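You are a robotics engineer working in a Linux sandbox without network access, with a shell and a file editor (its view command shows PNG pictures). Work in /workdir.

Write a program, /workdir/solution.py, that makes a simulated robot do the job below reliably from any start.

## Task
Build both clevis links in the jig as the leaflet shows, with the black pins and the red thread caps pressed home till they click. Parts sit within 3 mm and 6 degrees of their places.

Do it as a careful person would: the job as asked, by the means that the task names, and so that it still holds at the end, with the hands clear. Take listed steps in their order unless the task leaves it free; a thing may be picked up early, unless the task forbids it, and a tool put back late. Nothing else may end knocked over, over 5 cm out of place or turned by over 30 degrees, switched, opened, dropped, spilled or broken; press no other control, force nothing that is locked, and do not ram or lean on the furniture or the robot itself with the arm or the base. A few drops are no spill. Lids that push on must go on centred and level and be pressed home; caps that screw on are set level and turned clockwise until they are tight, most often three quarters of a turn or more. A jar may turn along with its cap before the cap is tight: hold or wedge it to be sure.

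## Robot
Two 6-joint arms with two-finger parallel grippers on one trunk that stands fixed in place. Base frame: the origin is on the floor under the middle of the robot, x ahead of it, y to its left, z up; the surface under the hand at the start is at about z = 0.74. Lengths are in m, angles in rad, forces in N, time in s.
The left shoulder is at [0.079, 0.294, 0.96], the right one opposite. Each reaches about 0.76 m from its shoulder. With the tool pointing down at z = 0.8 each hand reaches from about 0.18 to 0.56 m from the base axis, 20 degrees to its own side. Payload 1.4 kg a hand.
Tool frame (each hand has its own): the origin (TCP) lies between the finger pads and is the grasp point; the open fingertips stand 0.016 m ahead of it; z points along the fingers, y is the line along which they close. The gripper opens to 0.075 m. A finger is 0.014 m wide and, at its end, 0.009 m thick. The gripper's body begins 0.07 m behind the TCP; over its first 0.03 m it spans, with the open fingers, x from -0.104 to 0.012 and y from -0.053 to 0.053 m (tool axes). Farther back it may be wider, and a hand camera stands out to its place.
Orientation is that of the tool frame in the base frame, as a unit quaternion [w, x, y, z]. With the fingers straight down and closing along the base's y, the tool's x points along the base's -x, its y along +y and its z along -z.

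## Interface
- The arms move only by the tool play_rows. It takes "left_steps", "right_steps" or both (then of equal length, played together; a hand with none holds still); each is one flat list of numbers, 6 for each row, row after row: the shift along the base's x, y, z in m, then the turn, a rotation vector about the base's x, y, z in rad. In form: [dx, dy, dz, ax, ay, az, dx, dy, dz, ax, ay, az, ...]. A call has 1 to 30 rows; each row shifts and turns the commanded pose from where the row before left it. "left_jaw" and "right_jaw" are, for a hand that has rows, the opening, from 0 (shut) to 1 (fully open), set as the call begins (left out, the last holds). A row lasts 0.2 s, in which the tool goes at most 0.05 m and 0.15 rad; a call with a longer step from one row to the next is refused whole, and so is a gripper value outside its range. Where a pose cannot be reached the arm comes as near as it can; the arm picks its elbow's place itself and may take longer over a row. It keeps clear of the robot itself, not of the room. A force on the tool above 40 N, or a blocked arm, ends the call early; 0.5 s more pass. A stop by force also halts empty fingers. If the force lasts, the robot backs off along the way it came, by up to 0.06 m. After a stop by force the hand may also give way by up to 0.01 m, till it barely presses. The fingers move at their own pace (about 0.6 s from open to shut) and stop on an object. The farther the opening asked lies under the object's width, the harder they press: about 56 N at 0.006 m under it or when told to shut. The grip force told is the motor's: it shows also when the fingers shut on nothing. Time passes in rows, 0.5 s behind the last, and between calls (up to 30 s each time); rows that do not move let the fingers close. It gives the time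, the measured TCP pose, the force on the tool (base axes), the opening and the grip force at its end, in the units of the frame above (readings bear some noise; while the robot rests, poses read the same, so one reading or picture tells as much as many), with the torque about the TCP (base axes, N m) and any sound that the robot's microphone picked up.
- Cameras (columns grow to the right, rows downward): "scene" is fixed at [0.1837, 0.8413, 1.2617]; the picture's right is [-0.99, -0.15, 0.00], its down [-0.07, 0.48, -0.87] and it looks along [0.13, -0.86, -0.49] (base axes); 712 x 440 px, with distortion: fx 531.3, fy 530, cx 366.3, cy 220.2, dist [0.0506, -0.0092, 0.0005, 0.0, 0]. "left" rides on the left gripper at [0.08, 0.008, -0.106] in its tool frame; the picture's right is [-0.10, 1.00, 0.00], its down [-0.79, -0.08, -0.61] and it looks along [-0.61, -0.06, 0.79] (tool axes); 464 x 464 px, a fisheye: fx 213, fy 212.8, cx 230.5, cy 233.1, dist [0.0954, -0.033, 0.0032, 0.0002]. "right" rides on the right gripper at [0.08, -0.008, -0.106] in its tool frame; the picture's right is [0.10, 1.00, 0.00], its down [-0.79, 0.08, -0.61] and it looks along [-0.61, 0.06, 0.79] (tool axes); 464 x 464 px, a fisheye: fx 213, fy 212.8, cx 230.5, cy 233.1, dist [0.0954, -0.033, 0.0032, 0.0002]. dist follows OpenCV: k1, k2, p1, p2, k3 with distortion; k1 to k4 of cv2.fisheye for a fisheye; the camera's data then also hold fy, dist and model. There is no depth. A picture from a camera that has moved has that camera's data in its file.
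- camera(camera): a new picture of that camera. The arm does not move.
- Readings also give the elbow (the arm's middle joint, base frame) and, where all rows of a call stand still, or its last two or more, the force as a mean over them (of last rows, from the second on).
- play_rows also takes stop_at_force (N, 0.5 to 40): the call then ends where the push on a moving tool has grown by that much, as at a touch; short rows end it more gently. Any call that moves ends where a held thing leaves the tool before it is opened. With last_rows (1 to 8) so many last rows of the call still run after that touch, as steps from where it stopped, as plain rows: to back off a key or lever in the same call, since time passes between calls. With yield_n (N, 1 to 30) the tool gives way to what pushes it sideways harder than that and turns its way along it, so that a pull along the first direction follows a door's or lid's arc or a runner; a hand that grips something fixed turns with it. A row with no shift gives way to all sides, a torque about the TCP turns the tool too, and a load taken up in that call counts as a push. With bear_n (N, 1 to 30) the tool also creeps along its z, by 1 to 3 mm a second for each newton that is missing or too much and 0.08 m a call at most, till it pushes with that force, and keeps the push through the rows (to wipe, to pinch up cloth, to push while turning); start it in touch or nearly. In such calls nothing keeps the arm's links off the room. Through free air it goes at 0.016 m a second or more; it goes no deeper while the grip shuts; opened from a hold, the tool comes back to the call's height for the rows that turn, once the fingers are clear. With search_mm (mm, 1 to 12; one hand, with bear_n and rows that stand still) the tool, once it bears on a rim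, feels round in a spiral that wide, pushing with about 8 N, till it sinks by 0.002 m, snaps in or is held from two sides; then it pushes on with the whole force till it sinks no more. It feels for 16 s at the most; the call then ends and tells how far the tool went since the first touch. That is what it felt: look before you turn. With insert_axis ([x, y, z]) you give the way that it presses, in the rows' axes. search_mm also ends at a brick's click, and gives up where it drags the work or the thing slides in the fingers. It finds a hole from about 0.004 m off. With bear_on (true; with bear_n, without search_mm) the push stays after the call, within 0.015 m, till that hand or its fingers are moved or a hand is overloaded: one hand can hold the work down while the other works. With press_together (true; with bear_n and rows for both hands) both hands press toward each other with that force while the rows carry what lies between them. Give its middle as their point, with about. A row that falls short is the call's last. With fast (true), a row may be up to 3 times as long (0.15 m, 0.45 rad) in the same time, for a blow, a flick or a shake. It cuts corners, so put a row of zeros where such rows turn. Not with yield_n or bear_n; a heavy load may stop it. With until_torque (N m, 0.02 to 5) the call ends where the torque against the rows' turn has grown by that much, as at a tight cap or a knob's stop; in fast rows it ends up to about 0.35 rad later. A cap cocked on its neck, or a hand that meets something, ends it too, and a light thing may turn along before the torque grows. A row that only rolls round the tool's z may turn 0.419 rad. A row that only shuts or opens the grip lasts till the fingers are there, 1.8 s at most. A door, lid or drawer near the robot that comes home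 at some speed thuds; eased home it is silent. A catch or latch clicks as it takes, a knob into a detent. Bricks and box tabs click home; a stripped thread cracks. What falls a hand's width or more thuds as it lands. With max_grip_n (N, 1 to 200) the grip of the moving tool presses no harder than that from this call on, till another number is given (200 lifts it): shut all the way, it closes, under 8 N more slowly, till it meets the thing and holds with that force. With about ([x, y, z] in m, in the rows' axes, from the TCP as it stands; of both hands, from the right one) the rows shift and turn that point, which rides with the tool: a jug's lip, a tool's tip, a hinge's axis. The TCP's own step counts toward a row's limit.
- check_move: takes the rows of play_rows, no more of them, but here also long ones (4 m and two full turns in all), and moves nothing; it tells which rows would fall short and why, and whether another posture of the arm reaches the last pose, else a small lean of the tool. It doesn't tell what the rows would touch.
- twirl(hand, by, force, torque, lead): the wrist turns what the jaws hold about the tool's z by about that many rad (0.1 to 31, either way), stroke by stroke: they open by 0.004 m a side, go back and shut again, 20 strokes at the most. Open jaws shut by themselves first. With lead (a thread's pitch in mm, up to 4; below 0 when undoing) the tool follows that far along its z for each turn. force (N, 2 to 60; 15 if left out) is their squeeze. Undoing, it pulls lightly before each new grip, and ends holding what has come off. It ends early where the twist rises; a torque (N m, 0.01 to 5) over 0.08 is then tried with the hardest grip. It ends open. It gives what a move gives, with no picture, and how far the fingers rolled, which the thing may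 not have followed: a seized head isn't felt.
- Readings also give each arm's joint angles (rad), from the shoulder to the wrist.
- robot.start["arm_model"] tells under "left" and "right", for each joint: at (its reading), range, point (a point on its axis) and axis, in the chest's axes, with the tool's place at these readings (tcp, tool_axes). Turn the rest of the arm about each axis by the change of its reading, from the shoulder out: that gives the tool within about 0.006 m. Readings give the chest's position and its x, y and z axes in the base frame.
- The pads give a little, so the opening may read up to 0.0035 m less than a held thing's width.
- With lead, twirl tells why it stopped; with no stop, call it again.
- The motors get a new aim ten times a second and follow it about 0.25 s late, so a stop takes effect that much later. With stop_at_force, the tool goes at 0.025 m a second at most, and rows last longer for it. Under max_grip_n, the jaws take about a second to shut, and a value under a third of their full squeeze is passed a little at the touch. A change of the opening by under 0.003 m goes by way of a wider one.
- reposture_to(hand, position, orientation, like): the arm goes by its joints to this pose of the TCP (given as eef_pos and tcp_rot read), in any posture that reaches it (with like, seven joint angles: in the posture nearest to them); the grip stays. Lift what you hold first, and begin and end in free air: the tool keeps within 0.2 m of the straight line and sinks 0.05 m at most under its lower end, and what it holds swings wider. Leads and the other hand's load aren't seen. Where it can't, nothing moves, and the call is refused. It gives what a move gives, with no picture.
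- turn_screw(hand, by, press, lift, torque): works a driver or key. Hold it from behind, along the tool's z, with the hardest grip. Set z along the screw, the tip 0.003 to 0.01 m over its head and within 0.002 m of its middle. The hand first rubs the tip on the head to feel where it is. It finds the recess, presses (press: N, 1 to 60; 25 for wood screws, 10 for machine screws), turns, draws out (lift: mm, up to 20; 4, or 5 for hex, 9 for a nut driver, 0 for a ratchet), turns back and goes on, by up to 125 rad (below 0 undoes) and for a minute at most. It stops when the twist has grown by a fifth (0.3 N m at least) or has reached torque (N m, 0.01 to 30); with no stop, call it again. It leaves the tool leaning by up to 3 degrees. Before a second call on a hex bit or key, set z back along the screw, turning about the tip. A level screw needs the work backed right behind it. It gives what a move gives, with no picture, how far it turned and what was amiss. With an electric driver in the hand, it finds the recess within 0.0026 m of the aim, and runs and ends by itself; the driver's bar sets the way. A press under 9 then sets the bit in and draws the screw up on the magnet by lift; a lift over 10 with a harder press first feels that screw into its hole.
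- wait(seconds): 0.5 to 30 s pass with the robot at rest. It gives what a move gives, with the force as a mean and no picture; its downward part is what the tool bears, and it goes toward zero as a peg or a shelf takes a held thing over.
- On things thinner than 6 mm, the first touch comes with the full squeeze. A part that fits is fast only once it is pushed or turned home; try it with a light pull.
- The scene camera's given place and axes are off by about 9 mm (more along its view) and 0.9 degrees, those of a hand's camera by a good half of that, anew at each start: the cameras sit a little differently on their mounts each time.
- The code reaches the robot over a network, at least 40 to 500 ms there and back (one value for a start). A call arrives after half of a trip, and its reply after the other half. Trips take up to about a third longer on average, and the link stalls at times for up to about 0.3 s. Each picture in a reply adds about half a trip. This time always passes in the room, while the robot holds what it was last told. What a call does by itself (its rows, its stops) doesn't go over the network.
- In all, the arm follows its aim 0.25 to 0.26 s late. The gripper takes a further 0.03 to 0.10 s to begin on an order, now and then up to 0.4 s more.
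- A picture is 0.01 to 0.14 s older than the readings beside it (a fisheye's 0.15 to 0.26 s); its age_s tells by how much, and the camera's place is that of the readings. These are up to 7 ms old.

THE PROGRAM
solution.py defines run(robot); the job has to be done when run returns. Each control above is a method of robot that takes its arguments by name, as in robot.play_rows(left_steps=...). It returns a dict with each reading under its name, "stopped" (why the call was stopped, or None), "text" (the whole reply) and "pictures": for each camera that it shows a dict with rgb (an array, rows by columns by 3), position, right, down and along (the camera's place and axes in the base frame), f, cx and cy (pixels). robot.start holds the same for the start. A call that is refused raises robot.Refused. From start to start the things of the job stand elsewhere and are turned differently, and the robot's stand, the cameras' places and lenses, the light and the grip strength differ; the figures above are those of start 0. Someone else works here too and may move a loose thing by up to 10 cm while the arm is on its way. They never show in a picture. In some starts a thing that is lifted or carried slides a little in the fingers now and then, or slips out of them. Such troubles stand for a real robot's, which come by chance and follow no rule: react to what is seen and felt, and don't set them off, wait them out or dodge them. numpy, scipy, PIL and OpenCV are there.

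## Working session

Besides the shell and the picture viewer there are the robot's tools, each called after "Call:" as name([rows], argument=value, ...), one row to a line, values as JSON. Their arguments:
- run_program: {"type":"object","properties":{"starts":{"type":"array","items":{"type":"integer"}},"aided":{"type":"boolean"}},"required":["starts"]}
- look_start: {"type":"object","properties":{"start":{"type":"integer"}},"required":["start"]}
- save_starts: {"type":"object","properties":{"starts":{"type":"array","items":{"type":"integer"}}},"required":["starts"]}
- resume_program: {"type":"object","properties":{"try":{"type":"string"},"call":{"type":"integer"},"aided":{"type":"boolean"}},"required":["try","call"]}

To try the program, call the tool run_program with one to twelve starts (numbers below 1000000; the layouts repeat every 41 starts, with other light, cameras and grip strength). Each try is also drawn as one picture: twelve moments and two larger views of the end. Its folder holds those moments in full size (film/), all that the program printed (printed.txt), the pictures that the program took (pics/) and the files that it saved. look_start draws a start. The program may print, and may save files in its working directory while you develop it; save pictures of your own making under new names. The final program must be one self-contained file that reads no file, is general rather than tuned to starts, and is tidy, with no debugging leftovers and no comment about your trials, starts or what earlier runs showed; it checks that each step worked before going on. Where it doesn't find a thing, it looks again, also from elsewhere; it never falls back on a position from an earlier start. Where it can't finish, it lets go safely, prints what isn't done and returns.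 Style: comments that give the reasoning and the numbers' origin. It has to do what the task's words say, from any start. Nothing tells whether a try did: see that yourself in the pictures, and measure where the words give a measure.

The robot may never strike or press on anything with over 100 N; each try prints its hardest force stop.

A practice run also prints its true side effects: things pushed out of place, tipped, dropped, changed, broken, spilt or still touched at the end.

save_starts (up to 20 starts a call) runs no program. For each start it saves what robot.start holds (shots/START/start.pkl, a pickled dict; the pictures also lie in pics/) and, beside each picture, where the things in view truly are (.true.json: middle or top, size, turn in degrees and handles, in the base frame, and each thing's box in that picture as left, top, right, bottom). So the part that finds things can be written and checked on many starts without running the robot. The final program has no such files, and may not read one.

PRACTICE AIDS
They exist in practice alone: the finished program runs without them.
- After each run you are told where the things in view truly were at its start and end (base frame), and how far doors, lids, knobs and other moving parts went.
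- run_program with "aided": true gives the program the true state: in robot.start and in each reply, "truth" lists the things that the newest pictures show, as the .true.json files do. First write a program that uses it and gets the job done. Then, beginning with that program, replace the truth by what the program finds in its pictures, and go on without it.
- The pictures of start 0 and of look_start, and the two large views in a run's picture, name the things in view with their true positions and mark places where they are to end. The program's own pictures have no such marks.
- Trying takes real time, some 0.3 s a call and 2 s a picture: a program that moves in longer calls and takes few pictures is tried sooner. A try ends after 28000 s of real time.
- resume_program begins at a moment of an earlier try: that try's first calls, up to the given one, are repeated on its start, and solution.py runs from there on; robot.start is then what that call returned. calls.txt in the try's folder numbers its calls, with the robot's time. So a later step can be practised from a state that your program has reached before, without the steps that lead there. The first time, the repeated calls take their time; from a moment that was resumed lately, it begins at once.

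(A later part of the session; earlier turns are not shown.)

```bash
cd /workdir && cat src/10_geometry.py src/20_vision.py | cut -c1-200; cat dev.py; cat lg lb
```

```text
import re
from itertools import product

import cv2
import numpy as np
from scipy.optimize import linear_sum_assignment
from scipy.spatial import ConvexHull
from scipy.spatial.transform import Rotation

MM = 0.001
DEG = np.pi / 180
TABLE = 0.74
UP = np.array([0.0, 0.0, 1.0])
HANDS = ("left", "right")


# ---------------------------------------------------------------- geometry

def unit(v):
    v = np.asarray(v, float)
    return v / (np.linalg.norm(v, axis=-1, keepdims=True) + 1e-12)


def rot(axis, angle):
    """Turn about x, y or z (0, 1, 2); angle may be an array."""
    angle = np.asarray(angle, float)
    R = np.zeros(angle.shape + (3, 3))
    i, j = (axis + 1) % 3, (axis + 2) % 3
    R[..., axis, axis] = 1
    R[..., i, i] = R[..., j, j] = np.cos(angle)
    R[..., j, i] = np.sin(angle)
    R[..., i, j] = -np.sin(angle)
    return R


def pose(p=(0, 0, 0), R=np.eye(3)):
    p, R = np.asarray(p, float), np.asarray(R, float)
    T = np.zeros(np.broadcast_shapes(p.shape[:-1], R.shape[:-2]) + (4, 4))
    T[..., :3, :3], T[..., :3, 3], T[..., 3, 3] = R, p, 1
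    return T


def inv(T):
    R = np.swapaxes(T[..., :3, :3], -1, -2)
    return pose(-(R @ T[..., :3, 3:])[..., 0], R)


def act(T, P):
    """The points P carried by the pose T, or by each pose of a stack."""
    moved = np.asarray(P, float) @ np.swapaxes(T[..., :3, :3], -1, -2)
    return moved + (T[:3, 3] if T.ndim == 2 else T[..., None, :3, 3])


def twist(x):
    return pose(x[:3], Rotation.from_rotvec(x[3:6]).as_matrix())


def untwist(T):
    return np.r_[T[:3, 3], Rotation.from_matrix(T[:3, :3]).as_rotvec()]


def step_between(A, B):
    """Shift and turn from pose A to pose B, in the base's axes."""
    return np.r_[B[:3, 3] - A[:3, 3], Rotation.from_matrix(B[:3, :3] @ A[:3, :3].T).as_rotvec()]


def stepped(T, step):
    return pose(T[:3, 3] + step[:3], Rotation.from_rotvec(step[3:]).as_matrix() @ T[:3, :3])


def raised(T, height):
    return pose((0, 0, height)) @ T


def heading(v):
    return np.arctan2(v[..., 1], v[..., 0])


def wrap(angle):
    return (angle + np.pi) % (2 * np.pi) - np.pi


def spread(shift, turn, axes=np.eye(3), about=(0, 0, 0)):
    """Covariance of a pose in its own frame, from deviations in mm and degrees
    along the given axes (columns), the turns being about the given point."""
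    B = np.zeros((6, 6))
    B[:3, :3] = axes * np.multiply(shift, MM)
    B[3:, 3:] = axes * np.multiply(turn, DEG)
    B[:3, 3:] = np.cross(about, B[3:, 3:].T).T
    return B @ B.T


def grid(xs, ys, z):
    X, Y = np.meshgrid(xs, ys, indexing="ij")
    return np.dstack([X, Y, np.full_like(X, z)])


# ---------------------------------------------------------------- the arms' joints
# Lengths, offsets and ranges are those of robot.start["arm_model"]. The two
# arms are mirror images. The model's third joint is fixed and is left out.

MIRROR = {"left": -1.0, "right": 1.0}
LINKS = np.array([0.264, 0.2522, 0.074])
ELBOW_ZERO = 0.2402
LEAST_BEND = 0.2        # a nearly straight elbow cannot steer outward, so that counts as a limit too
WRIST_TO_TCP = np.array([0.044, 0.0, 0.1663])
JOINT_LOW = np.array([-2.583, -1.536, 0.035, -1.536, 0.035, -2.059])
JOINT_HIGH = np.array([3.019, 2.059, 3.054, 1.536, 3.107, 2.059])
DOWN = np.diag([-1.0, 1.0, -1.0])


def shoulder(hand):
    return np.array([0.06, -0.3 * MIRROR[hand], 0.96])


def tool_axes(yaw, tilt=0.0):
    """Fingers down, the camera looking along yaw; tilt swings the tips that way."""
    return rot(2, yaw) @ rot(1, -np.asarray(tilt)) @ DOWN


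def link_angles(q):
    return np.stack([q[..., 1], q[..., 1] + q[..., 2] - ELBOW_ZERO, q[..., 1:4].sum(-1)], -1)


def forward(hand, q):
    m, a = MIRROR[hand], link_angles(q)
    out, turn = 0.02 + np.sin(a) @ LINKS, m * q[..., 0]
    R = (rot(2, turn) @ rot(1, a[..., 2] - np.pi) @ rot(0, m * (np.pi / 2 - q[..., 4]))
         @ DOWN @ rot(2, m * q[..., 5]))
    wrist = np.stack([out * np.cos(turn), out * np.sin(turn), np.cos(a) @ LINKS], -1)
    return pose(shoulder(hand) + wrist + R @ WRIST_TO_TCP, R)


def inverse(hand, T):
    """Joint angles (elbow up) for tool poses, and the least room (rad) that a joint has left."""
    m, R = MIRROR[hand], T[..., :3, :3]
    wrist = T[..., :3, 3] - R @ WRIST_TO_TCP - shoulder(hand)
    turn = heading(wrist)
    M = rot(2, -turn) @ R
    pitch = np.arctan2(M[..., 0, 2], M[..., 2, 2]) % (2 * np.pi)
    roll = np.arcsin(np.clip(M[..., 1, 2], -1, 1))
    spin = np.swapaxes(rot(1, pitch - np.pi) @ rot(0, roll) @ DOWN, -1, -2) @ M
    upper, fore, short = LINKS
    out = np.hypot(wrist[..., 0], wrist[..., 1]) - 0.02 - short * np.sin(pitch)
    up = wrist[..., 2] - short * np.cos(pitch)
    cosine = (out ** 2 + up ** 2 - upper ** 2 - fore ** 2) / (2 * upper * fore)
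    bend = np.arccos(np.clip(cosine, -1, 1))
    lift = np.arctan2(out, up) - np.arctan2(fore * np.sin(bend), upper + fore * np.cos(bend))
    q = np.stack([m * turn, lift, bend + ELBOW_ZERO, pitch - lift - bend - ELBOW_ZERO,
                  np.pi / 2 - m * roll, m * heading(spin[..., 0])], -1)
    room = np.minimum(q - JOINT_LOW, JOINT_HIGH - q).min(-1)
    return q, np.minimum(room, np.where(cosine > 1, 1 - cosine, bend) - LEAST_BEND)


# ---------------------------------------------------------------- pictures

class View:
    """A picture with its lens and its place T (columns: right, down, along)."""

    def __init__(self, picture):
        self.rgb = np.asarray(picture["rgb"], np.float32)
        u, _, vt = np.linalg.svd(np.array([picture[k] for k in ("right", "down", "along")], float).T)
        self.T = pose(picture["position"], u @ vt)
        self.f = np.array([picture["f"], picture["fy"]], float)
        # The lens data count from the picture's corner, OpenCV from the first pixel's middle.
        self.c = np.array([picture["cx"], picture["cy"]], float) - 0.5
        self.k = np.array(picture["dist"], float)
        self.last_channel, self.screens = (None,), []

    def balance(self, table_colour):
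        """Scale the colours so that the table is a grey of 180, also where its red runs into the limit of 255."""
        rgb, clipped = self.rgb * (180 / table_colour).astype(np.float32), np.clip(self.rgb / 10 - 24.2, 0, 1)
        self.rgb = rgb + clipped * (1 - clipped[..., 2:]) * (rgb.max(-1, keepdims=True) - rgb)
        self.last_channel = (None,)

    def bent(self, angle):
        s, k = angle * angle, self.k
        return 1 + s * (k[0] + s * (k[1] + s * (k[2] + s * k[3])))

    def pixel(self, P):
        """Pixels of points given in the camera's own frame."""
        r = np.hypot(P[..., 0], P[..., 1]) + 1e-12
        angle = np.minimum(np.arctan2(r, P[..., 2]), 1.6)
        return P[..., :2] * (angle * self.bent(angle) / r)[..., None] * self.f + self.c

    def project(self, P):
        return self.pixel((np.asarray(P, float) - self.T[:3, 3]) @ self.T[:3, :3])

    def ray(self, uv):
        n = (np.asarray(uv, float) - self.c) / self.f
        r = angle = np.hypot(n[..., 0], n[..., 1]) + 1e-12
        for _ in range(8):
            angle = r / self.bent(angle)
        own = np.concatenate([n * (np.sin(angle) / r)[..., None], np.cos(angle)[..., None]], -1)
        return own @ self.T[:3, :3].T

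    def on_level(self, uv, z):
        d = self.ray(uv)
        return self.T[:3, 3] + d * ((z - self.T[2, 3]) / np.minimum(d[..., 2], -1e-3))[..., None]

    def inside(self, uv, border=6):
        """The fisheye shows a disc of about 250 px radius, cut by the frame."""
        size = np.array(self.rgb.shape[1::-1])
        return ((np.linalg.norm(uv - self.c, axis=-1) < 250 - border)
                & (uv > border).all(-1) & (uv < size - 1 - border).all(-1))

    def channel(self, weights):
        """A weighted sum of the colours, and its smoothed slopes."""
        if weights != self.last_channel[0]:
            image = self.rgb @ np.array(weights, np.float32)
            soft = cv2.GaussianBlur(image, (0, 0), 0.9)
            self.last_channel = weights, image, np.dstack(np.gradient(soft)[::-1])
        return self.last_channel[1:]


def sample(image, uv, how=cv2.INTER_LINEAR):
    uv = np.asarray(uv, np.float32)
    return cv2.remap(image, uv[..., 0], uv[..., 1], how, borderMode=cv2.BORDER_REPLICATE)


GREY = (0.33, 0.34, 0.33)


# ---------------------------------------------------------------- solid models

def box(xs, ys, zs):
    return np.array([(x, y, z) for x in xs for y in ys for z in zs], float)


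def lathe(profile, axis=2, at=(0, 0, 0), n=24):
    """Corner points of a round body; profile lists (radius, place along the axis)."""
    a = (np.arange(n) + 0.5) * 2 * np.pi / n
    grow = 2 / (1 + np.cos(np.pi / n))      # the polygon's mean radius is then the round one
    rings = [np.c_[r * grow * np.cos(a), r * grow * np.sin(a), np.full(n, h)] for r, h in profile]
    return np.roll(np.concatenate(rings), axis - 2, axis=1) + at


class Shape:
    """Convex pieces (given in mm) and points on those of their edges that a camera can see.

    An edge's tone says how the shape's colour channel changes on crossing it into
    the piece: +1 rises, -1 falls, 0 either way."""

    def __init__(self, channel=GREY):
        self.channel = channel
        self.planes, self.corners, self.marks = [], [], np.zeros((0, 16))

    def piece(self, points, outline=None, top=None, gap=1.5):
        """outline: tone of the piece's silhouette; top: tone of its top face's rim."""
        points = np.asarray(points, float) * MM
        hull = ConvexHull(points)
        self.planes.append(np.unique(hull.equations.round(7), axis=0))
        self.corners.append(points[hull.vertices])
        for face, (corners, neighbours) in enumerate(zip(hull.simplices, hull.neighbors)):
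            for k, other in enumerate(neighbours):
                n1, n2 = hull.equations[face, :3], hull.equations[other, :3]
                rim = top is not None and max(n1[2], n2[2]) > 0.99 and n1 @ n2 < 0.85
                if other > face and n1 @ n2 < 0.9999 and (rim or outline is not None):
                    a, b = points[np.delete(corners, k)]
                    if np.cross(n1, n2) @ (b - a) < 0:
                        a, b = b, a
                    tones = top if outline is None else outline, top if rim else np.nan
                    self.line(a, b, n1, n2, tones, gap, len(self.planes) - 1)
        return self

    def line(self, a, b, n1, n2, tones, gap, owner):
        length = np.linalg.norm(b - a)
        count = max(1, round(length / (gap * MM)))
        rest = np.r_[(b - a) / length, n1, n2, tones, length / count, owner]
        rows = [np.r_[a + (i + 0.5) / count * (b - a), rest] for i in range(count)]
        self.marks = np.vstack([self.marks] + rows)

    def wire(self, points, facing, tone, gap=1.5):
        """An edge that is seen whenever the direction `facing` looks at the camera."""
        points = np.asarray(points, float) * MM
            self.line(a, b, facing, np.zeros(3), (tone, np.nan), gap, -1)
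        return self

    def ring(self, at, radius, tone, axis=2, side=1, n=20):
        points = lathe([(radius, 0)], axis, at, n)[::side]
        return self.wire(np.vstack([points, points[:1]]), np.eye(3)[axis] * side, tone)

    def joined(self):
        """Drop the edges that lie on another piece, where pieces merge into one face."""
        for i, planes in enumerate(self.planes):
            within = (self.marks[:, :3] @ planes[:, :3].T + planes[:, 3]).max(1) < 0.02 * MM
            self.marks = self.marks[~within | np.isin(self.marks[:, 15], (i, -1))]
        return self

    def hides(self, eye, P, grow=0.0, owner=None):
        """Which of the points P lie in or behind a piece, seen from eye."""
        hidden = np.zeros(len(P), bool)
        for i, planes in enumerate(self.planes):
            start = planes[:, :3] @ eye + planes[:, 3] - grow
            rate = (P - eye) @ planes[:, :3].T
            t = -start / np.where(np.abs(rate) < 1e-12, 1e-12, rate)
            hit = np.where(rate < 0, t, 0).max(1) < np.minimum(np.where(rate < 0, 1, t).min(1), 1)
            hidden |= hit if owner is None else hit & (owner != i)
        return hidden

    def edges(self, eye):
        """Points, directions (the piece on their left), tones and lengths of the edges seen from eye."""
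        m = self.marks
        front1, front2 = (((eye - m[:, :3]) * m[:, k:k + 3]).sum(1) > 0 for k in (6, 9))
        rim = front1 & front2 & ~np.isnan(m[:, 13])
        way = np.where(np.where(rim, m[:, 8] > m[:, 11], front1), 1, -1)
        tone = np.where(rim, m[:, 13], m[:, 12])
        seen = np.flatnonzero((front1 != front2) | rim)
        near = m[seen, :3] + unit(eye - m[seen, :3]) * 0.3 * MM
        seen = seen[~self.hides(eye, near, 0.0, m[seen, 15])]
        return m[seen, :3], m[seen, 3:6] * way[seen, None], tone[seen], m[seen, 14]


# ---------------------------------------------------------------- fitting a model to a picture

class Outline:
    """The visible edges of a shape at pose T in one picture, and how they move with the pose."""

    def __init__(self, view, shape, T, screens=()):
        own = inv(view.T) @ T
        P, D, tone, length = shape.edges(inv(own)[:3, 3])
        uv = view.pixel(act(own, P))
        along = (view.pixel(act(own, P + D * 1e-4)) - uv) * 1e4
        length = length * np.linalg.norm(along, axis=1)
        keep = view.inside(uv) & (length > 0.2)
        for screen, at, grow in screens:
            keep[keep] = ~screen.hides((inv(at) @ view.T)[:3, 3], act(inv(at) @ T, P[keep]), grow)
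        self.view, self.P, self.uv, self.tone = view, P[keep], uv[keep], tone[keep]
        self.length = np.minimum(length[keep], 4.0)
        self.normal = unit(along[keep])[:, ::-1] * (1, -1)
        self.image, self.slope = view.channel(shape.channel)
        moves = [np.tile(e, (len(self.P), 1)) for e in np.eye(3)] + [np.cross(e, self.P) for e in np.eye(3)]
        self.flow = np.stack([(view.pixel(act(own, self.P + 1e-5 * m)) - self.uv) * 1e5 for m in moves], -1)

    def support(self, shifts):
        """For each trial shift of the pose, the share of the outline that lies on a like edge."""
        pick = slice(None, None, max(1, len(self.P) // 160))
        flow, weight = self.flow[pick], self.length[pick]
        uv = self.uv[pick] + (shifts @ flow.reshape(-1, 6).T).reshape(len(shifts), -1, 2)
        slope = sample(self.slope, uv)
        size = np.hypot(slope[..., 0], slope[..., 1])
        cosine = (slope * self.normal[pick].astype(np.float32)).sum(-1) / (size + 1e-3)
        cosine = np.where(self.tone[pick] == 0, np.abs(cosine), np.maximum(cosine * self.tone[pick], 0))
        return (cosine ** 4 * size / (size + 4)) @ weight / weight.sum()

    def offsets(self, reach):
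        """How far along its normal each point has to go to the nearest strong edge, and that edge's slope."""
        d = np.arange(-reach - 1.5, reach + 1.6, 0.5)
        line = self.uv[:, None] + d[:, None] * self.normal[:, None]
        side = self.normal[:, None, ::-1] * (0.7, -0.7)
        p = sum(sample(self.image, line + s * side, cv2.INTER_CUBIC) for s in (-1, 0, 1)) / 3
        g = (p[:, 3:-1] - p[:, 1:-3]) / 2 + (p[:, 4:] - p[:, :-4]) / 4
        like = np.where(self.tone[:, None] == 0, np.abs(g), g * self.tone[:, None])
        a, mid, b = like[:, :-2], like[:, 1:-1], like[:, 2:]
        height = np.where((mid >= a) & (mid > b), np.maximum(mid, 0), 0)
        where = d[3:-3] + np.clip(0.25 * (a - b) / np.minimum(a + b - 2 * mid, -1e-6), -0.5, 0.5)
        best = (np.sqrt(height) * np.exp(-0.5 * (where / (0.6 * reach)) ** 2)).argmax(1)
        rows = np.arange(len(best))
        return where[rows, best], height[rows, best] * np.sign(g[rows, best + 1])


class Fit:
    """A pose with its covariance; match is the share of the visible outline that was found."""

    def __init__(self, T, cov, match=0.0, length=0.0, support=0.0):
        self.T, self.cov, self.match, self.length, self.support = T, cov, match, length, support


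def root(cov):
    values, vectors = np.linalg.eigh(cov)
    return vectors * np.sqrt(np.maximum(values, 0))


def search(view, shape, T, cov, screens=(), trials=1500):
    """The pose within the covariance whose outline lies best on the picture's edges."""
    outline = Outline(view, shape, T, screens)
    if len(outline.P) < 8:
        return T
    B, rng = root(cov), np.random.default_rng(0)
    x = np.vstack([np.zeros(6), rng.normal(size=(trials, 6)) * 1.3])
    # Later rounds scatter round the best trials, by about a pixel along each of the pose's ways.
    _, pixels, ways = np.linalg.svd((outline.flow @ B).reshape(-1, 6) / np.sqrt(len(outline.P)),
                                    full_matrices=False)
    for width in (1.5, 0.8, 0.4, None):
        score = outline.support(x @ B.T) - 0.004 * (x * x).sum(1)
        best = x[np.argsort(-score)[:12]]
        if width:
            noise = rng.normal(size=(12 * 25, 6)) * np.minimum(width / (pixels + 1e-9), 0.5 * width)
            x = np.vstack([best, np.repeat(best, 25, 0) + noise @ ways])
    return T @ twist(B @ best[0])


def fit(view, shape, T, cov, screens=(), trials=1500):
    """Refine the expected pose T (with covariance cov) of a shape by the edges in one picture.

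    screens lists (shape, pose, margin) of what may stand in the way, besides the robot itself."""
    screens, B = [*view.screens, *screens], root(cov)
    at = search(view, shape, T, cov, screens, trials)
    x = np.r_[np.linalg.lstsq(B, untwist(inv(T) @ at), rcond=1e-6)[0], 0, 0]
    for reach in (3.0, 2.0, 2.0):
        outline = Outline(view, shape, T @ twist(B @ x[:6]), screens)
        if outline.length.sum() < 15:
            return Fit(T, cov)
        offset, height = outline.offsets(reach)
        # Two more unknowns keep the shape's size from being taken for its distance: blur moves all edges
        # toward their dark or bright side by some 0.2 px, and the model's size is good to about 0.25 mm.
        flow = np.einsum("ni,nij->nj", outline.normal, outline.flow)
        growth = (flow[:, :3] * outline.P).sum(1) / np.linalg.norm(shape.marks[:, :3], axis=1).max()
        J = np.c_[flow @ B, 0.2 * np.sign(height), 0.25 * MM * growth]
        offset = offset + J[:, :6] @ x[:6]
        # Edge points are good to about 0.3 px, and their errors hang together over some 8 px.
        trust = outline.length / 8 / 0.3 ** 2 * height ** 2 / (height ** 2 + 25)
        for _ in range(4):
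            weight = trust / (1 + ((offset - J @ x) / (0.25 * reach)) ** 2)
            H = np.eye(8) + J.T @ (J * weight[:, None])
            x = np.linalg.solve(H, J.T @ (weight * offset))
    found = (np.abs(offset - J @ x) < 0.8) & (np.abs(height) > 2.5)
    return Fit(T @ twist(B @ x[:6]), B @ np.linalg.inv(H)[:6, :6] @ B.T,
               outline.length @ found / outline.length.sum(), outline.length.sum(),
               outline.support(np.zeros((1, 6)))[0])


def silhouette(view, shape, T):
    """A mask of the pixels that a shape covers."""
    mask = np.zeros(view.rgb.shape[:2], np.uint8)
    for corners in shape.corners:
        # The lens bends long edges, so points between the corners are drawn too.
        points = np.vstack([corners, ((corners[:, None] + corners) / 2).reshape(-1, 3)]) if len(corners) < 20 else corners
        hull = cv2.convexHull(np.round(view.project(act(T, points)) * 8).astype(np.int32))
        cv2.fillConvexPoly(mask, hull, 1, shift=3)
    return mask
import json,pickle,glob,sys,os,time
for _f in sorted(glob.glob('/workdir/src/[1-8]*.py')): exec(compile(open(_f).read(),_f,'exec'))
np.set_printoptions(precision=2,suppress=True,linewidth=170)
def load(i): return pickle.load(open(f'/workdir/shots/{i}/start.pkl','rb'))
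def truth(i):
    out=[]
    for c in ('scene','left','right'):
        for t in json.load(open(f'/workdir/shots/{i}/pics/000_{c}.true.json'))['things']:
            if not any(t['name']==o['name'] and t['centre']==o['centre'] for o in out): out.append(t)
    return out
def sheet(ims,cols,out='/workdir/v/a.png',scale=1,labels=None):
    ims=[np.clip(i,0,255).astype(np.uint8) for i in ims]
    ims=[np.dstack([i]*3) if i.ndim==2 else i for i in ims]
    ims=[cv2.resize(i,None,fx=scale,fy=scale,interpolation=cv2.INTER_CUBIC if scale>1 else cv2.INTER_AREA) if scale!=1 else i.copy() for i in ims]
    H=max(i.shape[0] for i in ims);W=max(i.shape[1] for i in ims)
    ims=[cv2.copyMakeBorder(i,0,H-i.shape[0],0,W-i.shape[1],cv2.BORDER_CONSTANT) for i in ims]
    if labels is not None:
        for i,l in zip(ims,labels): cv2.putText(i,str(l),(3,14),0,.45,(0,0,0),3);cv2.putText(i,str(l),(3,14),0,.45,(255,255,0),1)
    while len(ims)%cols: ims.append(np.zeros_like(ims[0]))
    cv2.imwrite(out,np.vstack([np.hstack(ims[i:i+cols]) for i in range(0,len(ims),cols)])[:,:,::-1])
def rundir(n): return glob.glob(f'/workdir/runs/{n:03d}_*')[0]
def runlog(n): return pickle.load(open(rundir(n)+'/log.pkl','rb'))
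def gam(im,g=.7): return (255*(np.clip(im,0,255)/255.)**g).astype(np.uint8)
def overlay(v,items,scale=3,crop=None,g=.7):
    if crop is None: crop=(0,0,464,464)
    x,y,w,h=crop
    M=np.array([[scale,0,(.5-x)*scale-.5],[0,scale,(.5-y)*scale-.5]],float)
    im=cv2.warpAffine(gam(v.rgb,g),M,(int(w*scale),int(h*scale)),flags=cv2.INTER_CUBIC)
    for uv,col in items:
        for p in uv: cv2.circle(im,tuple(np.round((M@np.r_[p,1])*16).astype(int)),12,col,-1,cv2.LINE_AA,4)
    return im
def show(v,shape,T,size=300,screens=(),pad=1.4,col=(255,0,255),extra=()):
    uv=Outline(v,shape,T,screens).uv
    if len(uv)==0: uv=v.project(T[:3,3])[None]
    c=(uv.min(0)+uv.max(0))/2;w=max(np.ptp(uv,axis=0).max()*pad,30)
    return overlay(v,[(uv,col)]+list(extra),size/w,(c[0]-w/2,c[1]-w/2,w,w))
def q2R(q): return Rotation.from_quat([q[1],q[2],q[3],q[0]]).as_matrix()
def toolT(d,h): return pose(d[h+'_eef_pos'],q2R(d[h+'_tcp_rot']))
def fmt(x): return np.r_[x[:3]*1000,np.degrees(x[3:])]
def pics(n,start):
    L=pickle.load(open(glob.glob(f'/workdir/runs/{n:03d}_start{start}')[0]+'/log.pkl','rb'));V=[]
    for d in L['pics']:
        v=View(d['pic']);v.hand=h=d['hand'];v.tag=d['tag'];v.q=inverse(h,toolT(d['read'],h))[0];v.width=d['read'][h+'_gripper_width'];v.truth=d['truth'];V.append(v)
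    return V,L['truth']
KN=dict(steel='fork',bronze='bush',black='pin',red='cap',blue='blue',green='green')
def kindof(t): return KN.get(t['name'].split()[0])
def truepose(t):
    y=t['yaw']*DEG;n=t['name'].split()[0];c=np.array(t['centre'])
    if n=='steel': return pose(c,rot(2,y))@pose((-.0225,0,0))
    if n=='red': return pose(c,rot(2,y)@rot(0,np.pi/2))
    return pose(c,rot(2,y))
def data(name='data12'):
    D=pickle.load(open(f'/workdir/exp/{name}.pkl','rb'))
    for st,(V,tr,C) in D.items():
        W=[]
        for v in V:
            w=View.__new__(View);w.__dict__.update(v.__dict__);w.rgb=v.rgb.astype(np.float32);w.last_channel=(None,);place_view(C,w);W.append(w)
        yield st,W,tr,C
def mosaic(V,W,step=3):
    P=grid(MAP_CORNER[0]+np.arange(0,760,step)*MM,MAP_CORNER[1]+np.arange(0,1280,step)*MM,TABLE);M0=[plain_sight(v) for v in V]
    im=np.dstack([top_view(V,[v.rgb[...,c].copy() for v in V],M0,P) for c in range(3)]);R=W.room()
    im[cv2.Canny((W.walls[::step,::step]>0).astype(np.uint8)*255,50,100)>0]=(255,0,0);im[cv2.Canny((R.near[::step,::step]>.741).astype(np.uint8)*255,50,100)>0]=(255,0,255);return im[::-1,::-1]
def say(*a): pass
def keep(*a): pass
from PIL import Image
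class Run:
    def __init__(s,n,st):
        s.dir=f'/workdir/runs/{n:03d}_start{st}';s.L=pickle.load(open(s.dir+'/log.pkl','rb'));s.pics={p['call']:p for p in s.L['pics']};s.kept=s.L['kept']
        s.files=sorted((f for f in glob.glob(s.dir+'/pics/*.png') if not os.path.basename(f).startswith('000_')),key=lambda f:int(os.path.basename(f).split('_')[0]))
    def view(s,call,balance=True):
        d=s.pics[call];h=d['hand'];f=s.files[sorted(s.pics).index(call)]
        v=View(dict(d['pic'],rgb=np.array(Image.open(f).convert('RGB'))));v.hand=h;v.q=inverse(h,toolT(d['read'],h))[0];v.width=d['read'][h+'_gripper_width'];v.truth=d['truth'];v.call=call
        if balance and s.L['colour'][h] is not None: v.balance(s.L['colour'][h])
        k=[k for k in s.kept if k['call']==call]
        if k: v.T,v.tool=k[-1]['cam'],k[-1]['tool'];v.screens=[(gripper(v.width+2*MM),v.tool,MM),(SLAB,np.eye(4),3*MM)]
        else: C=Calibration();C.__dict__.update(s.L['calibration']);place_view(C,v)
        return v
    def shift(s): return int(os.path.basename(s.files[0]).split('_')[0])-min(s.pics)
    def pic(s,call,size=400,w=120,marks=True,c=None):
        v=s.view(call);col=dict(held=(255,0,255),jig=(0,255,255),base=(255,255,0),seated=(0,255,0),hover=(255,0,255))
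        K=[k for k in s.kept if k['call']==call];main=[k for k in K if k['tag'] in('held','seated','hover') and len(k['uv'])]
        if c is None: c=v.project(main[-1]['T'][:3,3]) if main else v.project(act(v.tool,(0,0,.02)))
        im=overlay(v,[(k['uv'],col.get(k['tag'],(255,128,0))) for k in K if marks],size/w,(c[0]-w/2,c[1]-w/2,w,w))
        cv2.putText(im,str(call),(3,14),0,.45,(0,0,0),3);cv2.putText(im,str(call),(3,14),0,.45,(255,255,0),1);return im
def scatter(x,y,xr,yr,cols=None,size=240,step=5):
    im=np.full((size,size,3),255,np.uint8);f=lambda a,b:(int((a+xr)/2/xr*(size-1)),int((yr-b)/2/yr*(size-1)))
    for g in np.arange(-100*step,100*step,step): c=(120,)*3 if g==0 else (220,)*3;cv2.line(im,f(g,-yr),f(g,yr),c);cv2.line(im,f(-xr,g),f(xr,g),c)
    for i,(a,b) in enumerate(zip(x,y)): cv2.circle(im,f(np.clip(a,-xr,xr),np.clip(b,-yr,yr)),2,(0,0,255) if cols is None else cols[i],-1)
    return cv2.copyMakeBorder(im,1,1,1,1,cv2.BORDER_CONSTANT)
#!/bin/bash
# lg run start [from to] [pattern to drop]
awk -v a=${3:-0} -v b=${4:-99999} '$1>=a && $1<=b' /workdir/runs/$(printf %03d $1)_start$2/log.txt | grep -v -E "TEXT \['stops so far: [^']*'\]" | grep -v -E "${5:- (held|jig|base|settle|carry|hover|width) }" | cut -c1-${W:-150}
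#!/bin/bash
# lb run start : only what went badly, with the move it belongs to
grep -E " (MOVE|TROUBLE|STUCK|BLOCKED|REPLAN|NO MOVE|Traceback|search) " /workdir/runs/$(printf %03d $1)_start$2/log.txt | awk '$3=="MOVE"{m=$0;next} $3=="BLOCKED"{if(m){print m;m=""};b++;next} $3=="search"{if(m){print m;m=""};s++;next} {if(m){print m;m=""}; if(b||s)print "        blocked "b" search "s;b=0;s=0; print}' | sed "s/[(),']//g; s/  */ /g; s/the right arm was stopped//; s/the left arm was stopped//" | cut -c1-${W:-140}
```

```bash
cd /workdir && for s in 3 7 11 12 14 16 19 20; do echo "== $s"; ./lb 19 $s; done 2>&1 | cut -c1-150; cat exp/t45.py
```

```text
== 3
 30 43 MOVE blue blue 0 left cost 0.4 w18 [0.54 0.05 0.74] -58/1/11 direct
 44 100 TROUBLE the fingers do not get down to the blue
 167 317 MOVE bush blue -1 right cost 0.0 w20 [ 0.43 -0.15 0.75] 30/0/0 direct
 blocked 0 search 1
 176 338 TROUBLE the fingers did not get the bush
 516 954 MOVE pin blue 1 right cost 6.0 w17 [ 0.75 -0.23 0.76] 20/0/55 via [0.38 0.24 0.76]
 blocked 0 search 1
 530 985 TROUBLE the fingers do not get down to the pin
 535 991 MOVE pin blue 1 right cost 6.5 w17 [ 0.75 -0.22 0.76] 10/0/50 via [0.38 0.24 0.76]
 blocked 0 search 1
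 549 1022 TROUBLE the fingers do not get down to the pin
== 7
 179 334 MOVE bush green 1 right cost 0.0 w20 [ 0.53 -0.37 0.75] 50/0/0 direct
 193 366 TROUBLE the fingers do not get down to the bush
 328 618 MOVE fork blue -1 left cost 0.5 w24 [0.32 0.25 0.75] 78/1/20 direct
 617 1174 MOVE cap green 1 right cost 0.9 w16 [ 0.38 -0.22 0.75] 90/0/0 direct
== 11
 78 154 MOVE green green 0 right cost 7.0 w25 [0.44 0.09 0.74] 65/13/45 direct
 91 181 TROUBLE : stopped in row 3 right hand: the held thing left the tool; the commanded pose is now the measured one
 97 192 MOVE green green 0 right cost 8.3 w25 [0.44 0.07 0.74] 93/13/44 direct
 blocked 0 search 1
 107 221 TROUBLE the fingers did not get the green
 140 288 MOVE bush green -1 left cost 0.0 w20 [ 0.39 -0.01 0.75] -20/0/0 direct
 594 1036 MOVE pin blue 1 right cost 0.3 w17 [ 0.31 -0.28 0.76] -40/0/-1 direct
 blocked 5 search 1
 628 1092 NO MOVE pin [pin green -1] []
 725 1320 MOVE cap blue 1 left cost 1.1 w16 [ 0.36 -0.09 0.76] 13/0/0 direct
 blocked 10 search 10
 813 1466 TROUBLE the cap does not go in
 823 1482 MOVE cap green -1 right cost 2.7 w16 [ 0.37 -0.17 0.76] 13/0/-1 direct
 blocked 10 search 1
 909 1631 TROUBLE the cap does not go in
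== 12
 384 642 MOVE pin green 1 right cost 0.0 w17 [ 0.26 -0.29 0.76] 20/0/0 direct
 451 825 MOVE pin blue 1 right cost 5.3 w17 [ 0.51 -0.36 0.75] 2/0/0 via [0.43 0. 0.75]
 459 861 MOVE pin green 1 right cost 7.3 w10 [ 0.51 -0.36 0.75] 2/0/-4 via [0.43 0. 0.75]
 blocked search 7
 474 899 TROUBLE the pin does not lie in the fingers as it should
 501 950 MOVE pin green 1 left cost 1.7 w17 [0.43 0. 0.75] -120/0/38 direct
 blocked 0 search 1
 549 1036 NO MOVE pin [pin blue 1] [array[[ 0.05 0.92 0.39 0.26] [-0.11 0.4 -0.91 -0.31] [-0.99 -0. 0.12 0.74]]]
 627 1182 MOVE cap blue 1 right cost 1.2 w16 [ 0.41 -0.31 0.75] 0/0/0 direct
 blocked 0 search 1
 641 1211 TROUBLE the fingers do not get down to the cap
 646 1216 MOVE cap green 1 right cost 0.8 w16 [ 0.41 -0.27 0.75] 0/0/0 direct
 blocked 10 search 1
 747 1376 TROUBLE the cap does not go in
 846 1541 MOVE cap blue 1 left cost 4.2 w16 [ 0.41 -0.23 0.75] 0/-20/29 direct
== 14
 160 288 MOVE bush green -1 right cost 0.0 w20 [ 0.55 -0.23 0.75] -60/0/0 direct
 215 375 STUCK bush green -1 4.76
 215 375 MOVE bush green 1 right cost 0.4 w20 [ 0.19 -0.17 0.75] -20/0/-10 direct
 248 427 NO MOVE bush [bush green -1] [array[[ 1. -0. -0. 0.2 ] [-0. 1. -0.01 0. ] [ 0. 0.01 1. 0.77]]]
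 blocked 0 search 4
 256 455 NO MOVE bush [bush green -1] []
 blocked 0 search 25
 308 661 NO MOVE bush [bush green -1] []
 blocked 0 search 16
 341 784 TROUBLE again the right arm fell short of a pose
 blocked 0 search 16
 374 899 TROUBLE again the right arm fell short of a pose
 blocked 0 search 24
 424 1067 NO MOVE bush [bush green -1] []
== 16
 86 184 MOVE bush blue -1 right cost 0.3 w20 [ 0.43 -0.31 0.75] -60/0/0 direct
 431 874 MOVE pin blue -1 right cost 0.3 w17 [ 0.46 -0.06 0.76] -30/0/0 direct
== 19
 30 42 MOVE blue blue 0 right cost 0.8 w18 [ 0.56 -0.08 0.74] -4/-1/20 direct
 93 179 MOVE bush blue 1 left cost 0.0 w20 [ 0.3 -0.17 0.75] -170/0/0 direct
 blocked 10 search 1
 198 354 TROUBLE the bush does not go in
 208 374 MOVE bush blue 1 right cost 0.3 w20 [ 0.38 -0.29 0.75] -50/0/0 direct
 blocked 10 search 1
 321 575 TROUBLE the bush does not go in
 449 789 MOVE bush green -1 right cost 0.0 w20 [ 0.3 -0.18 0.75] 90/0/0 direct
 671 1174 MOVE pin blue 1 left cost 5.5 w17 [0.63 0.04 0.76] -40/0/38 via [0.38 0.22 0.76]
 blocked 1 search 1
 686 1213 TROUBLE the fingers do not get down to the pin
== 20
 576 981 MOVE cap green 1 left cost 2.6 w16 [ 0.54 -0.12 0.76] -9/-10/40 direct
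exec(open('/workdir/dev.py').read())
def ratio(view,T):
    toward=unit(view.T[:3,3]-T[:3,3])@T[:3,2];end=np.sign(toward)*10.85
    h,r=(np.median(sample(view.rgb[...,0].copy(),view.project(act(T,lathe([(r,end)],n=12)*MM))[None])) for r in(3,7))
    return toward,np.log((h+10)/(r+10))
for n,sts in((19,(3,7,11,12,16,19,20)),(17,(7,3))):
  for st in sts:
    R=Run(n,st);out={}
    for k in R.kept:
        if k['name']=='cap' and k['tag']=='hover': out[k['call']]=ratio(R.view(k['call']),k['T'])
    print(n,st,' '.join('%d:%.1f/%.2f'%(c,*v) for c,v in out.items()))
```

```bash
cd /workdir && for s in 3 7 11 12 14 16 19 20; do awk -v s=$s '$3=="MOVE"{m=$4$5$6" "$7" "$(NF-1)} $3=="settle"{a=a" "$4$5","$6","$7$8;n++} $3=="width"||$3=="TROUBLE"{if(n>1)print s,$1,m,a,$3;a="";n=0}' runs/019_start$s/log.txt; done | sed "s/[()']//g" | cut -c1-190
```

```text
3 44 blue,blue,0 left -58/1/11  [-1.690.89,-1.74], [0.88,-0.9,-1.68] [1.78,-1.18,-1.78] [-3.482.17,-1.83], TROUBLE
3 62 blue,blue,0 left -59/0/21  [-2.811.13,-1.84], [0.37,0.15,-1.87] [0.37,0.25,-1.58] width
3 91 green,green,0 left -56/0/45  [-1.80.91,-3.68], [-1.60.91,-2.79], [0.79,0.13,-0.13] width
3 223 bush,blue,1 right 0.24  [-2.42-1.04,-3.52], [-0.71-0.92,-0.47], width
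3 244 bush,blue,1 left 0/0/0  [-1.930.23,-0.89], [0.92,-0.14,-0.98] width
3 272 fork,green,-1 left 105/0/0  [-0.90.07,-1.12], [0.18,-1.14,0.26] width
3 307 fork,green,1 left -70/0/1  [-0.59-0.61,2.04], [0.56,-0.26,0.95] [0.08,-0.19,0.32] width
3 341 fork,blue,-1 left 69/1/20  [0.41,-0.15,0.14] [1.260.34,0.57], [-0.34-0.26,0.58], width
3 377 fork,blue,1 left 89/-10/0  [0.840.14,0.32], [-0.66-0.06,0.04], width
3 416 pin,green,-1 right -10/0/0  [-0.310.26,-0.12], [1.830.93,1.63], [0.41,-0.16,-0.75] width
3 451 pin,green,1 right 20/0/-1  [0.221.24,1.37], [0.18,-0.14,0.18] width
3 483 pin,blue,-1 right -90/0/-10  [-0.07-0.24,1.41], [-1.44-0.34,-2.03], [-0.650.26,0.54], width
3 530 pin,blue,1 right 0.24  [0.08,-0.01,1.18] [1.2,-0.14,2.46] [-1.270.14,-2.24], [-2.8-0.26,-3.9,] [1.931.05,4.03], TROUBLE
3 549 pin,blue,1 right 0.24  [-1.180.85,-2.24], [1.51,-0.03,4.66] [-2.21-0.55,-5.32], [1.09,-0.04,3.67] TROUBLE
3 623 cap,blue,-1 right -2/0/0  [0.97,-0.57,-0.33] [0.05,-0.06,0.66] width
3 669 cap,green,-1 right -1/0/0  [0.32,0.55,-0.63] [0.960.21,1.67], [0.59,0.31,-0.13] width
3 718 cap,blue,1 left -2/0/40  [0.1,0.5,-0.31] [0.11,-0.63,1.96] [-1.521.08,-1.1,] [-0.620.88,-2.41], [0.4,-0.53,2.35] width
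3 726 cap,blue,1 left -2/0/40  [0.3,-0.42,1.36] [-1.942.5,-6.98], [1.01,-1.42,0.34] width
3 760 cap,green,1 right -0.22  [0.561.38,0.7,] [0.67,-0.3,-0.3] width
3 780 cap,green,1 right 90/0/15  [1.150.93,0.38], [-1.79-0.46,-0.06], width
7 44 blue,blue,0 right 92/2/10  [-2.61-1.17,-1.97], [-1.52-1.51,-1.96], [0.81,0.16,-1.44] width
7 76 green,green,0 left 87/0/0  [0.62,-0.26,-1.1] [-1.830.14,-1.34], [0.5,0.94,-0.96] width
7 161 bush,blue,1 right -10/0/0  [0.67,-0.41,1.43] [-0.13-0.09,-0.87], width
7 193 bush,green,1 right 50/0/0  [-1.48,-0.41,-11.48] [-3.84,0.12,-11.32] [-3.45,-0.19,-10.98] [-2.83,0.23,-10.72] TROUBLE
7 209 bush,green,1 right -100/0/10  [1.87,-0.51,4.84] [-0.850.01,-0.62], width
7 271 fork,green,1 left -103/0/0  [0.28,0.32,-0.57] [-0.460.86,-0.59], width
7 305 fork,green,-1 left 55/-1/10  [0.22,-0.47,0.14] [1.190.08,0.64], [0.35,0.19,-0.43] width
7 344 fork,blue,-1 left 64/-1/19  [0.220.05,1.31], [0.560.07,0.89], width
7 396 pin,blue,-1 right 10/0/0  [-0.88-0.11,-0.45], [2.32,-0.06,2.06] [0.52,-0.05,-0.22] [-0.29-0.3,-0.51], width
7 425 pin,green,1 right -20/0/0  [0.8,-0.,0.86] [-0.050.18,0.05], width
7 456 pin,green,-1 right -20/0/-1  [-0.65-0.75,-1.37], [0.72,-0.4,0.79] width
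7 487 pin,blue,1 right 150/0/-30  [0.660.48,3.48], [0.691.,1.8,] [0.33,-0.04,-0.11] width
7 519 cap,blue,-1 right -1/0/0  [1.1,-0.4,1.33] [0.27,0.21,-0.08] width
7 563 cap,green,-1 right -1/0/0  [1.061.29,1.51], [0.46,-0.11,0.46] [-1.25-0.16,0.09], width
7 608 cap,blue,1 right -0.22  [1.03,-0.36,0.98] [-1.94-0.12,-2.21], [0.720.22,2.,] [0.340.33,0.26], width
7 628 cap,green,1 right 90/0/0  [1.450.1,0.8,] [0.03,-0.05,-0.27] width
7 730 cap,blue,1 right 90/0/15  [-1.350.28,-0.7,] [1.520.49,1.19], [-0.3-0.67,0.01], width
11 44 blue,blue,0 left -38/-2/0  [0.15,-0.28,-1.31] [0.39,0.13,-1.55] [-0.270.32,-1.42], width
11 69 green,green,0 left 0.09  [-0.250.91,-0.83], [-0.810.42,-1.2,] width
11 153 bush,green,-1 left -20/0/0  [-1.911.29,-0.46], [-2.112.23,-2.37], [1.81,-0.35,0.27] width
11 245 bush,blue,1 right 100/0/0  [0.23,-0.21,0.69] [1.33,-1.48,1.63] [0.63,-0.27,0.56] [-0.29-0.25,1.81], [-0.79-0.06,-0.41], width
11 278 bush,blue,-1 right -70/0/-10  [-0.931.15,1.49], [-1.1.12,0.03], width
11 365 fork,blue,-1 left 106/0/0  [-0.240.46,0.11], [0.060.9,1.02], [1.380.71,0.12], [-0.6-0.26,1.04], width
11 404 fork,blue,1 left -83/0/-15  [0.31,-0.9,0.09] [-1.341.63,0.32], [-0.79-0.01,-0.13], width
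11 438 fork,green,1 left 0/0/-25  [1.83,-0.36,-0.06] [-0.580.56,-0.42], width
11 492 fork,green,-1 left 62/-20/10  [1.62,-1.65,1.29] [0.850.53,0.04], [1.41,-0.76,0.5] [-1.020.87,-1.76], [1.64,-0.16,-1.26] [-1.2-0.38,-1.16], width
11 541 pin,green,1 left -110/0/0  [0.5,-0.58,0.01] [0.53,-1.48,0.7] [0.43,-0.01,-0.39] width
11 570 pin,blue,-1 left 40/0/-1  [1.08,-0.95,0.28] [0.030.17,0.15], width
11 660 pin,green,-1 right 0/0/0  [0.47,-0.24,0.98] [-0.11-0.43,0.8,] width
11 735 cap,blue,1 left 13/0/0  [1.110.5,0.58], [0.41,-0.57,0.65] width
11 835 cap,green,-1 right 13/0/-1  [0.84,-0.,1.89] [0.95,0.6,-0.5] width
12 69 green,green,0 left -48/-1/1  [-0.64-0.63,-1.45], [-0.980.38,-1.46], [0.02,0.07,-1.48] width
12 99 bush,green,-1 right -60/0/0  [2.18,-0.56,1.04] [-0.250.12,-0.28], width
12 128 bush,blue,1 right -40/0/0  [-0.80.01,1.1,] [0.74,-0.17,-0.08] width
12 157 bush,green,1 right 40/0/-10  [0.63,1.78,-1.51] [0.72,0.76,-1.84] [0.52,1.36,-0.85] width
12 186 bush,blue,-1 right 60/0/-20  [1.081.24,0.04], [0.19,-0.63,1.03] width
12 250 fork,blue,1 left -78/0/-1  [0.86,-0.33,0.72] [0.53,-0.2,0.52] width
12 282 fork,green,-1 left 95/0/10  [0.09,-0.59,0.16] [-0.750.01,-0.42], width
12 323 fork,blue,-1 left 81/0/20  [0.890.15,1.03], [-0.05-0.11,-0.19], width
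12 360 pin,blue,-1 right -80/0/0  [0.88,-0.18,0.5] [0.61,0.87,-0.22] width
12 407 pin,blue,1 right 0.  [-2.52-0.87,-3.4,] [1.34,-0.46,2.04] [0.82,-0.57,-0.74] width
12 427 pin,green,-1 right 90/0/0  [0.490.26,1.25], [1.58,-0.03,0.47] width
12 472 pin,green,1 right 0.  [-0.710.71,-1.93], [-1.3-0.38,-1.2,] [1.16,-0.08,-1.7] width
12 567 pin,blue,1 right 0.  [0.02,0.12,-0.15] [0.33,0.44,-3.1] [-0.470.43,-2.99], [-1.560.12,-3.08], [-0.48-0.46,-2.79], width
12 591 pin,blue,1 right 90/0/0  [1.14,-0.74,1.11] [-1.68-2.04,0.27], [1.31.22,2.68], [0.650.9,0.24], width
12 641 cap,blue,1 right 0/0/0  [-0.090.91,0.84], [-1.620.4,-6.99], [-1.430.59,-6.71], [-1.720.3,-6.78], [-1.370.5,-6.6,] TROUBLE
12 772 cap,green,-1 right 0/0/-1  [1.920.51,1.32], [-0.140.01,-0.37], width
12 813 cap,blue,-1 right 0/0/-1  [0.860.56,0.97], [0.55,-0.41,0.38] width
12 858 cap,blue,1 left 0/-20/29  [1.110.28,0.7,] [-1.323.,-3.74], [-0.14-0.21,-0.47], width
14 64 green,green,0 right -65/0/0  [0.18,0.25,-1.13] [-0.87-1.52,-0.59], width
14 115 bush,blue,1 right 20/0/0  [0.210.7,0.87], [0.12,-0.86,-0.68] [-0.820.16,-0.81], width
14 142 bush,blue,-1 right -70/0/0  [1.02,-0.68,1.] [-0.43-0.2,0.12], width
14 226 bush,green,1 right -20/0/-10  [-0.010.38,0.81], [1.511.65,1.59], [0.610.89,0.52], [1.820.24,0.9,] [0.640.36,0.33], width
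16 43 blue,blue,0 left -74/-1/20  [-0.640.61,-1.65], [-2.181.69,-1.91], [0.76,-0.71,-1.79] width
16 72 green,green,0 left -60/-1/9  [-1.090.54,-2.01], [-0.570.21,-1.66], [-1.79-0.29,-1.76], [0.69,-0.01,-2.44] width
16 102 bush,blue,-1 right -50/0/0  [0.510.58,1.18], [0.030.38,0.37], width
16 162 bush,green,-1 right -10/0/0  [0.42,-0.03,-1.09] [0.25,-0.11,1.21] width
16 193 bush,blue,1 right 0.05  [0.370.19,2.27], [-1.19-0.52,-1.6,] [0.13,-0.22,-1.33] width
16 216 bush,blue,1 left 30/0/0  [-2.891.12,-2.15], [0.3,-0.26,1.99] [0.2,0.25,-0.1] width
16 283 fork,blue,1 left -86/0/0  [1.23,-0.75,1.12] [-0.210.32,-0.38], [-0.530.53,-1.64], [-0.05-0.19,0.95], width
16 319 fork,blue,-1 left 82/0/20  [0.56,-0.38,-0.21] [0.13,-0.31,0.96] width
16 369 fork,green,-1 left 92/1/9  [0.11,0.2,-0.44] [1.240.34,0.67], [0.20.24,0.3,] width
16 412 pin,green,1 left 60/0/0  [-0.070.36,-2.03], [0.07,0.36,-0.8] [0.37,-0.7,1.07] [-1.230.7,-1.1,] [0.04,-0.45,0.77] width
16 447 pin,blue,1 right 40/0/0  [1.070.14,1.13], [-0.6-0.26,-0.59], width
16 521 cap,blue,1 right -0.04  [1.450.63,1.27], [-0.45-0.23,0.57], [0.32,-0.01,0.47] width
16 543 cap,blue,1 right 0.01  [0.130.14,1.03], [-1.34-0.62,-2.4,] [1.280.65,0.85], width
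16 606 cap,green,-1 right -7/0/0  [2.2,-0.86,1.45] [-1.23-0.15,1.17], [0.680.82,1.06], [0.24,0.7,-0.75] width
16 648 cap,blue,-1 right -6/0/12  [-0.360.58,-0.28], [-1.32-0.43,-1.54], [-0.47-0.73,-0.86], width
19 51 blue,blue,0 right 2/0/21  [-2.61-0.08,-2.5,] [-0.21-0.69,-1.83], [0.8,-0.11,-1.9] width
19 383 bush,blue,1 right 50/0/19  [-1.10.33,-0.88], [0.150.11,1.34], [-0.08-0.12,-1.56], [0.24,0.09,-0.95] width
19 416 bush,green,1 right 20/0/0  [0.26,-1.15,2.03] [0.730.37,0.56], width
19 458 bush,green,-1 right 90/0/0  [0.29,0.48,-0.38] [-0.19-0.93,-0.05], width
19 498 fork,green,1 left -73/0/0  [-0.570.96,-1.92], [-0.320.25,-0.9,] width
19 532 fork,blue,1 left -75/-1/1  [0.82,-0.17,0.81] [0.73,-1.45,1.02] [-0.410.59,0.23], width
19 568 fork,green,-1 left 100/0/10  [-0.91-0.37,-1.59], [-1.610.76,-0.16], [0.32,-0.07,0.31] width
19 607 fork,blue,-1 left 84/0/29  [-0.610.02,-0.05], [0.05,-0.56,-0.25] width
19 647 pin,green,1 right 30/0/-1  [-0.12-0.34,-0.09], [0.27,-0.12,0.11] width
19 686 pin,blue,1 left 0.22  [1.38,-0.08,2.91] [-2.190.92,-2.33], [-0.14-0.33,-2.88], [1.48,-0.88,3.51] TROUBLE
19 704 pin,blue,1 left 0.22  [-2.520.02,-4.3,] [2.420.07,6.87], [-0.22-0.25,-1.03], width
19 756 pin,blue,1 right 0.22  [-2.73-1.12,-1.12], [2.270.85,0.93], [-0.10.65,-1.16], width
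19 806 pin,blue,-1 left -0.22  [-0.51-0.22,2.33], [-0.710.09,-0.97], width
19 869 cap,blue,-1 right -25/0/0  [-0.07-0.45,-0.27], [0.69,-0.29,0.64] width
20 44 blue,blue,0 left 19/0/0  [-0.26-0.13,-1.63], [-1.52-0.09,-1.34], [0.42,-0.54,-1.64] width
20 74 pin,blue,1 right 0.05  [-1.83-0.85,-2.42], [-1.520.15,-2.7,] [0.08,-0.53,-1.93] width
20 96 green,green,0 right 55/-7/45  [-0.52-1.28,-3.08], [-1.29-0.07,-2.7,] [0.83,-0.75,-0.34] width
20 123 bush,blue,-1 right 100/0/0  [1.220.57,1.02], [-0.44-0.59,-0.53], width
20 212 bush,blue,1 right 0.23  [0.990.09,0.84], [-0.520.3,-0.32], width
20 260 fork,green,1 left -70/-1/0  [0.92,-0.06,0.8] [0.31,-0.07,0.38] width
20 292 fork,blue,1 left -88/2/2  [0.19,0.13,-0.07] [0.320.1,0.52], width
20 324 fork,blue,-1 left 81/1/20  [0.64,-0.56,0.47] [0.31,0.07,-0.15] width
20 365 fork,green,-1 left 83/-9/10  [0.30.16,0.67], [-0.06-0.24,-0.47], width
20 402 pin,blue,1 left -130/0/-10  [0.220.02,1.36], [-0.480.68,-1.72], [0.230.26,0.35], width
20 559 cap,green,-1 right -7/0/12  [-0.57-0.45,-1.08], [0.31,-0.22,-0.66] width
20 588 cap,green,1 left -9/-10/40  [-0.20.57,-1.15], [-0.31-0.33,-1.36], width
20 626 cap,blue,1 right 0.05  [0.70.03,1.34], [0.58,-0.08,0.43] width
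20 647 cap,blue,1 left -60/0/12  [-2.231.46,-2.46], [0.130.02,0.64], width
```

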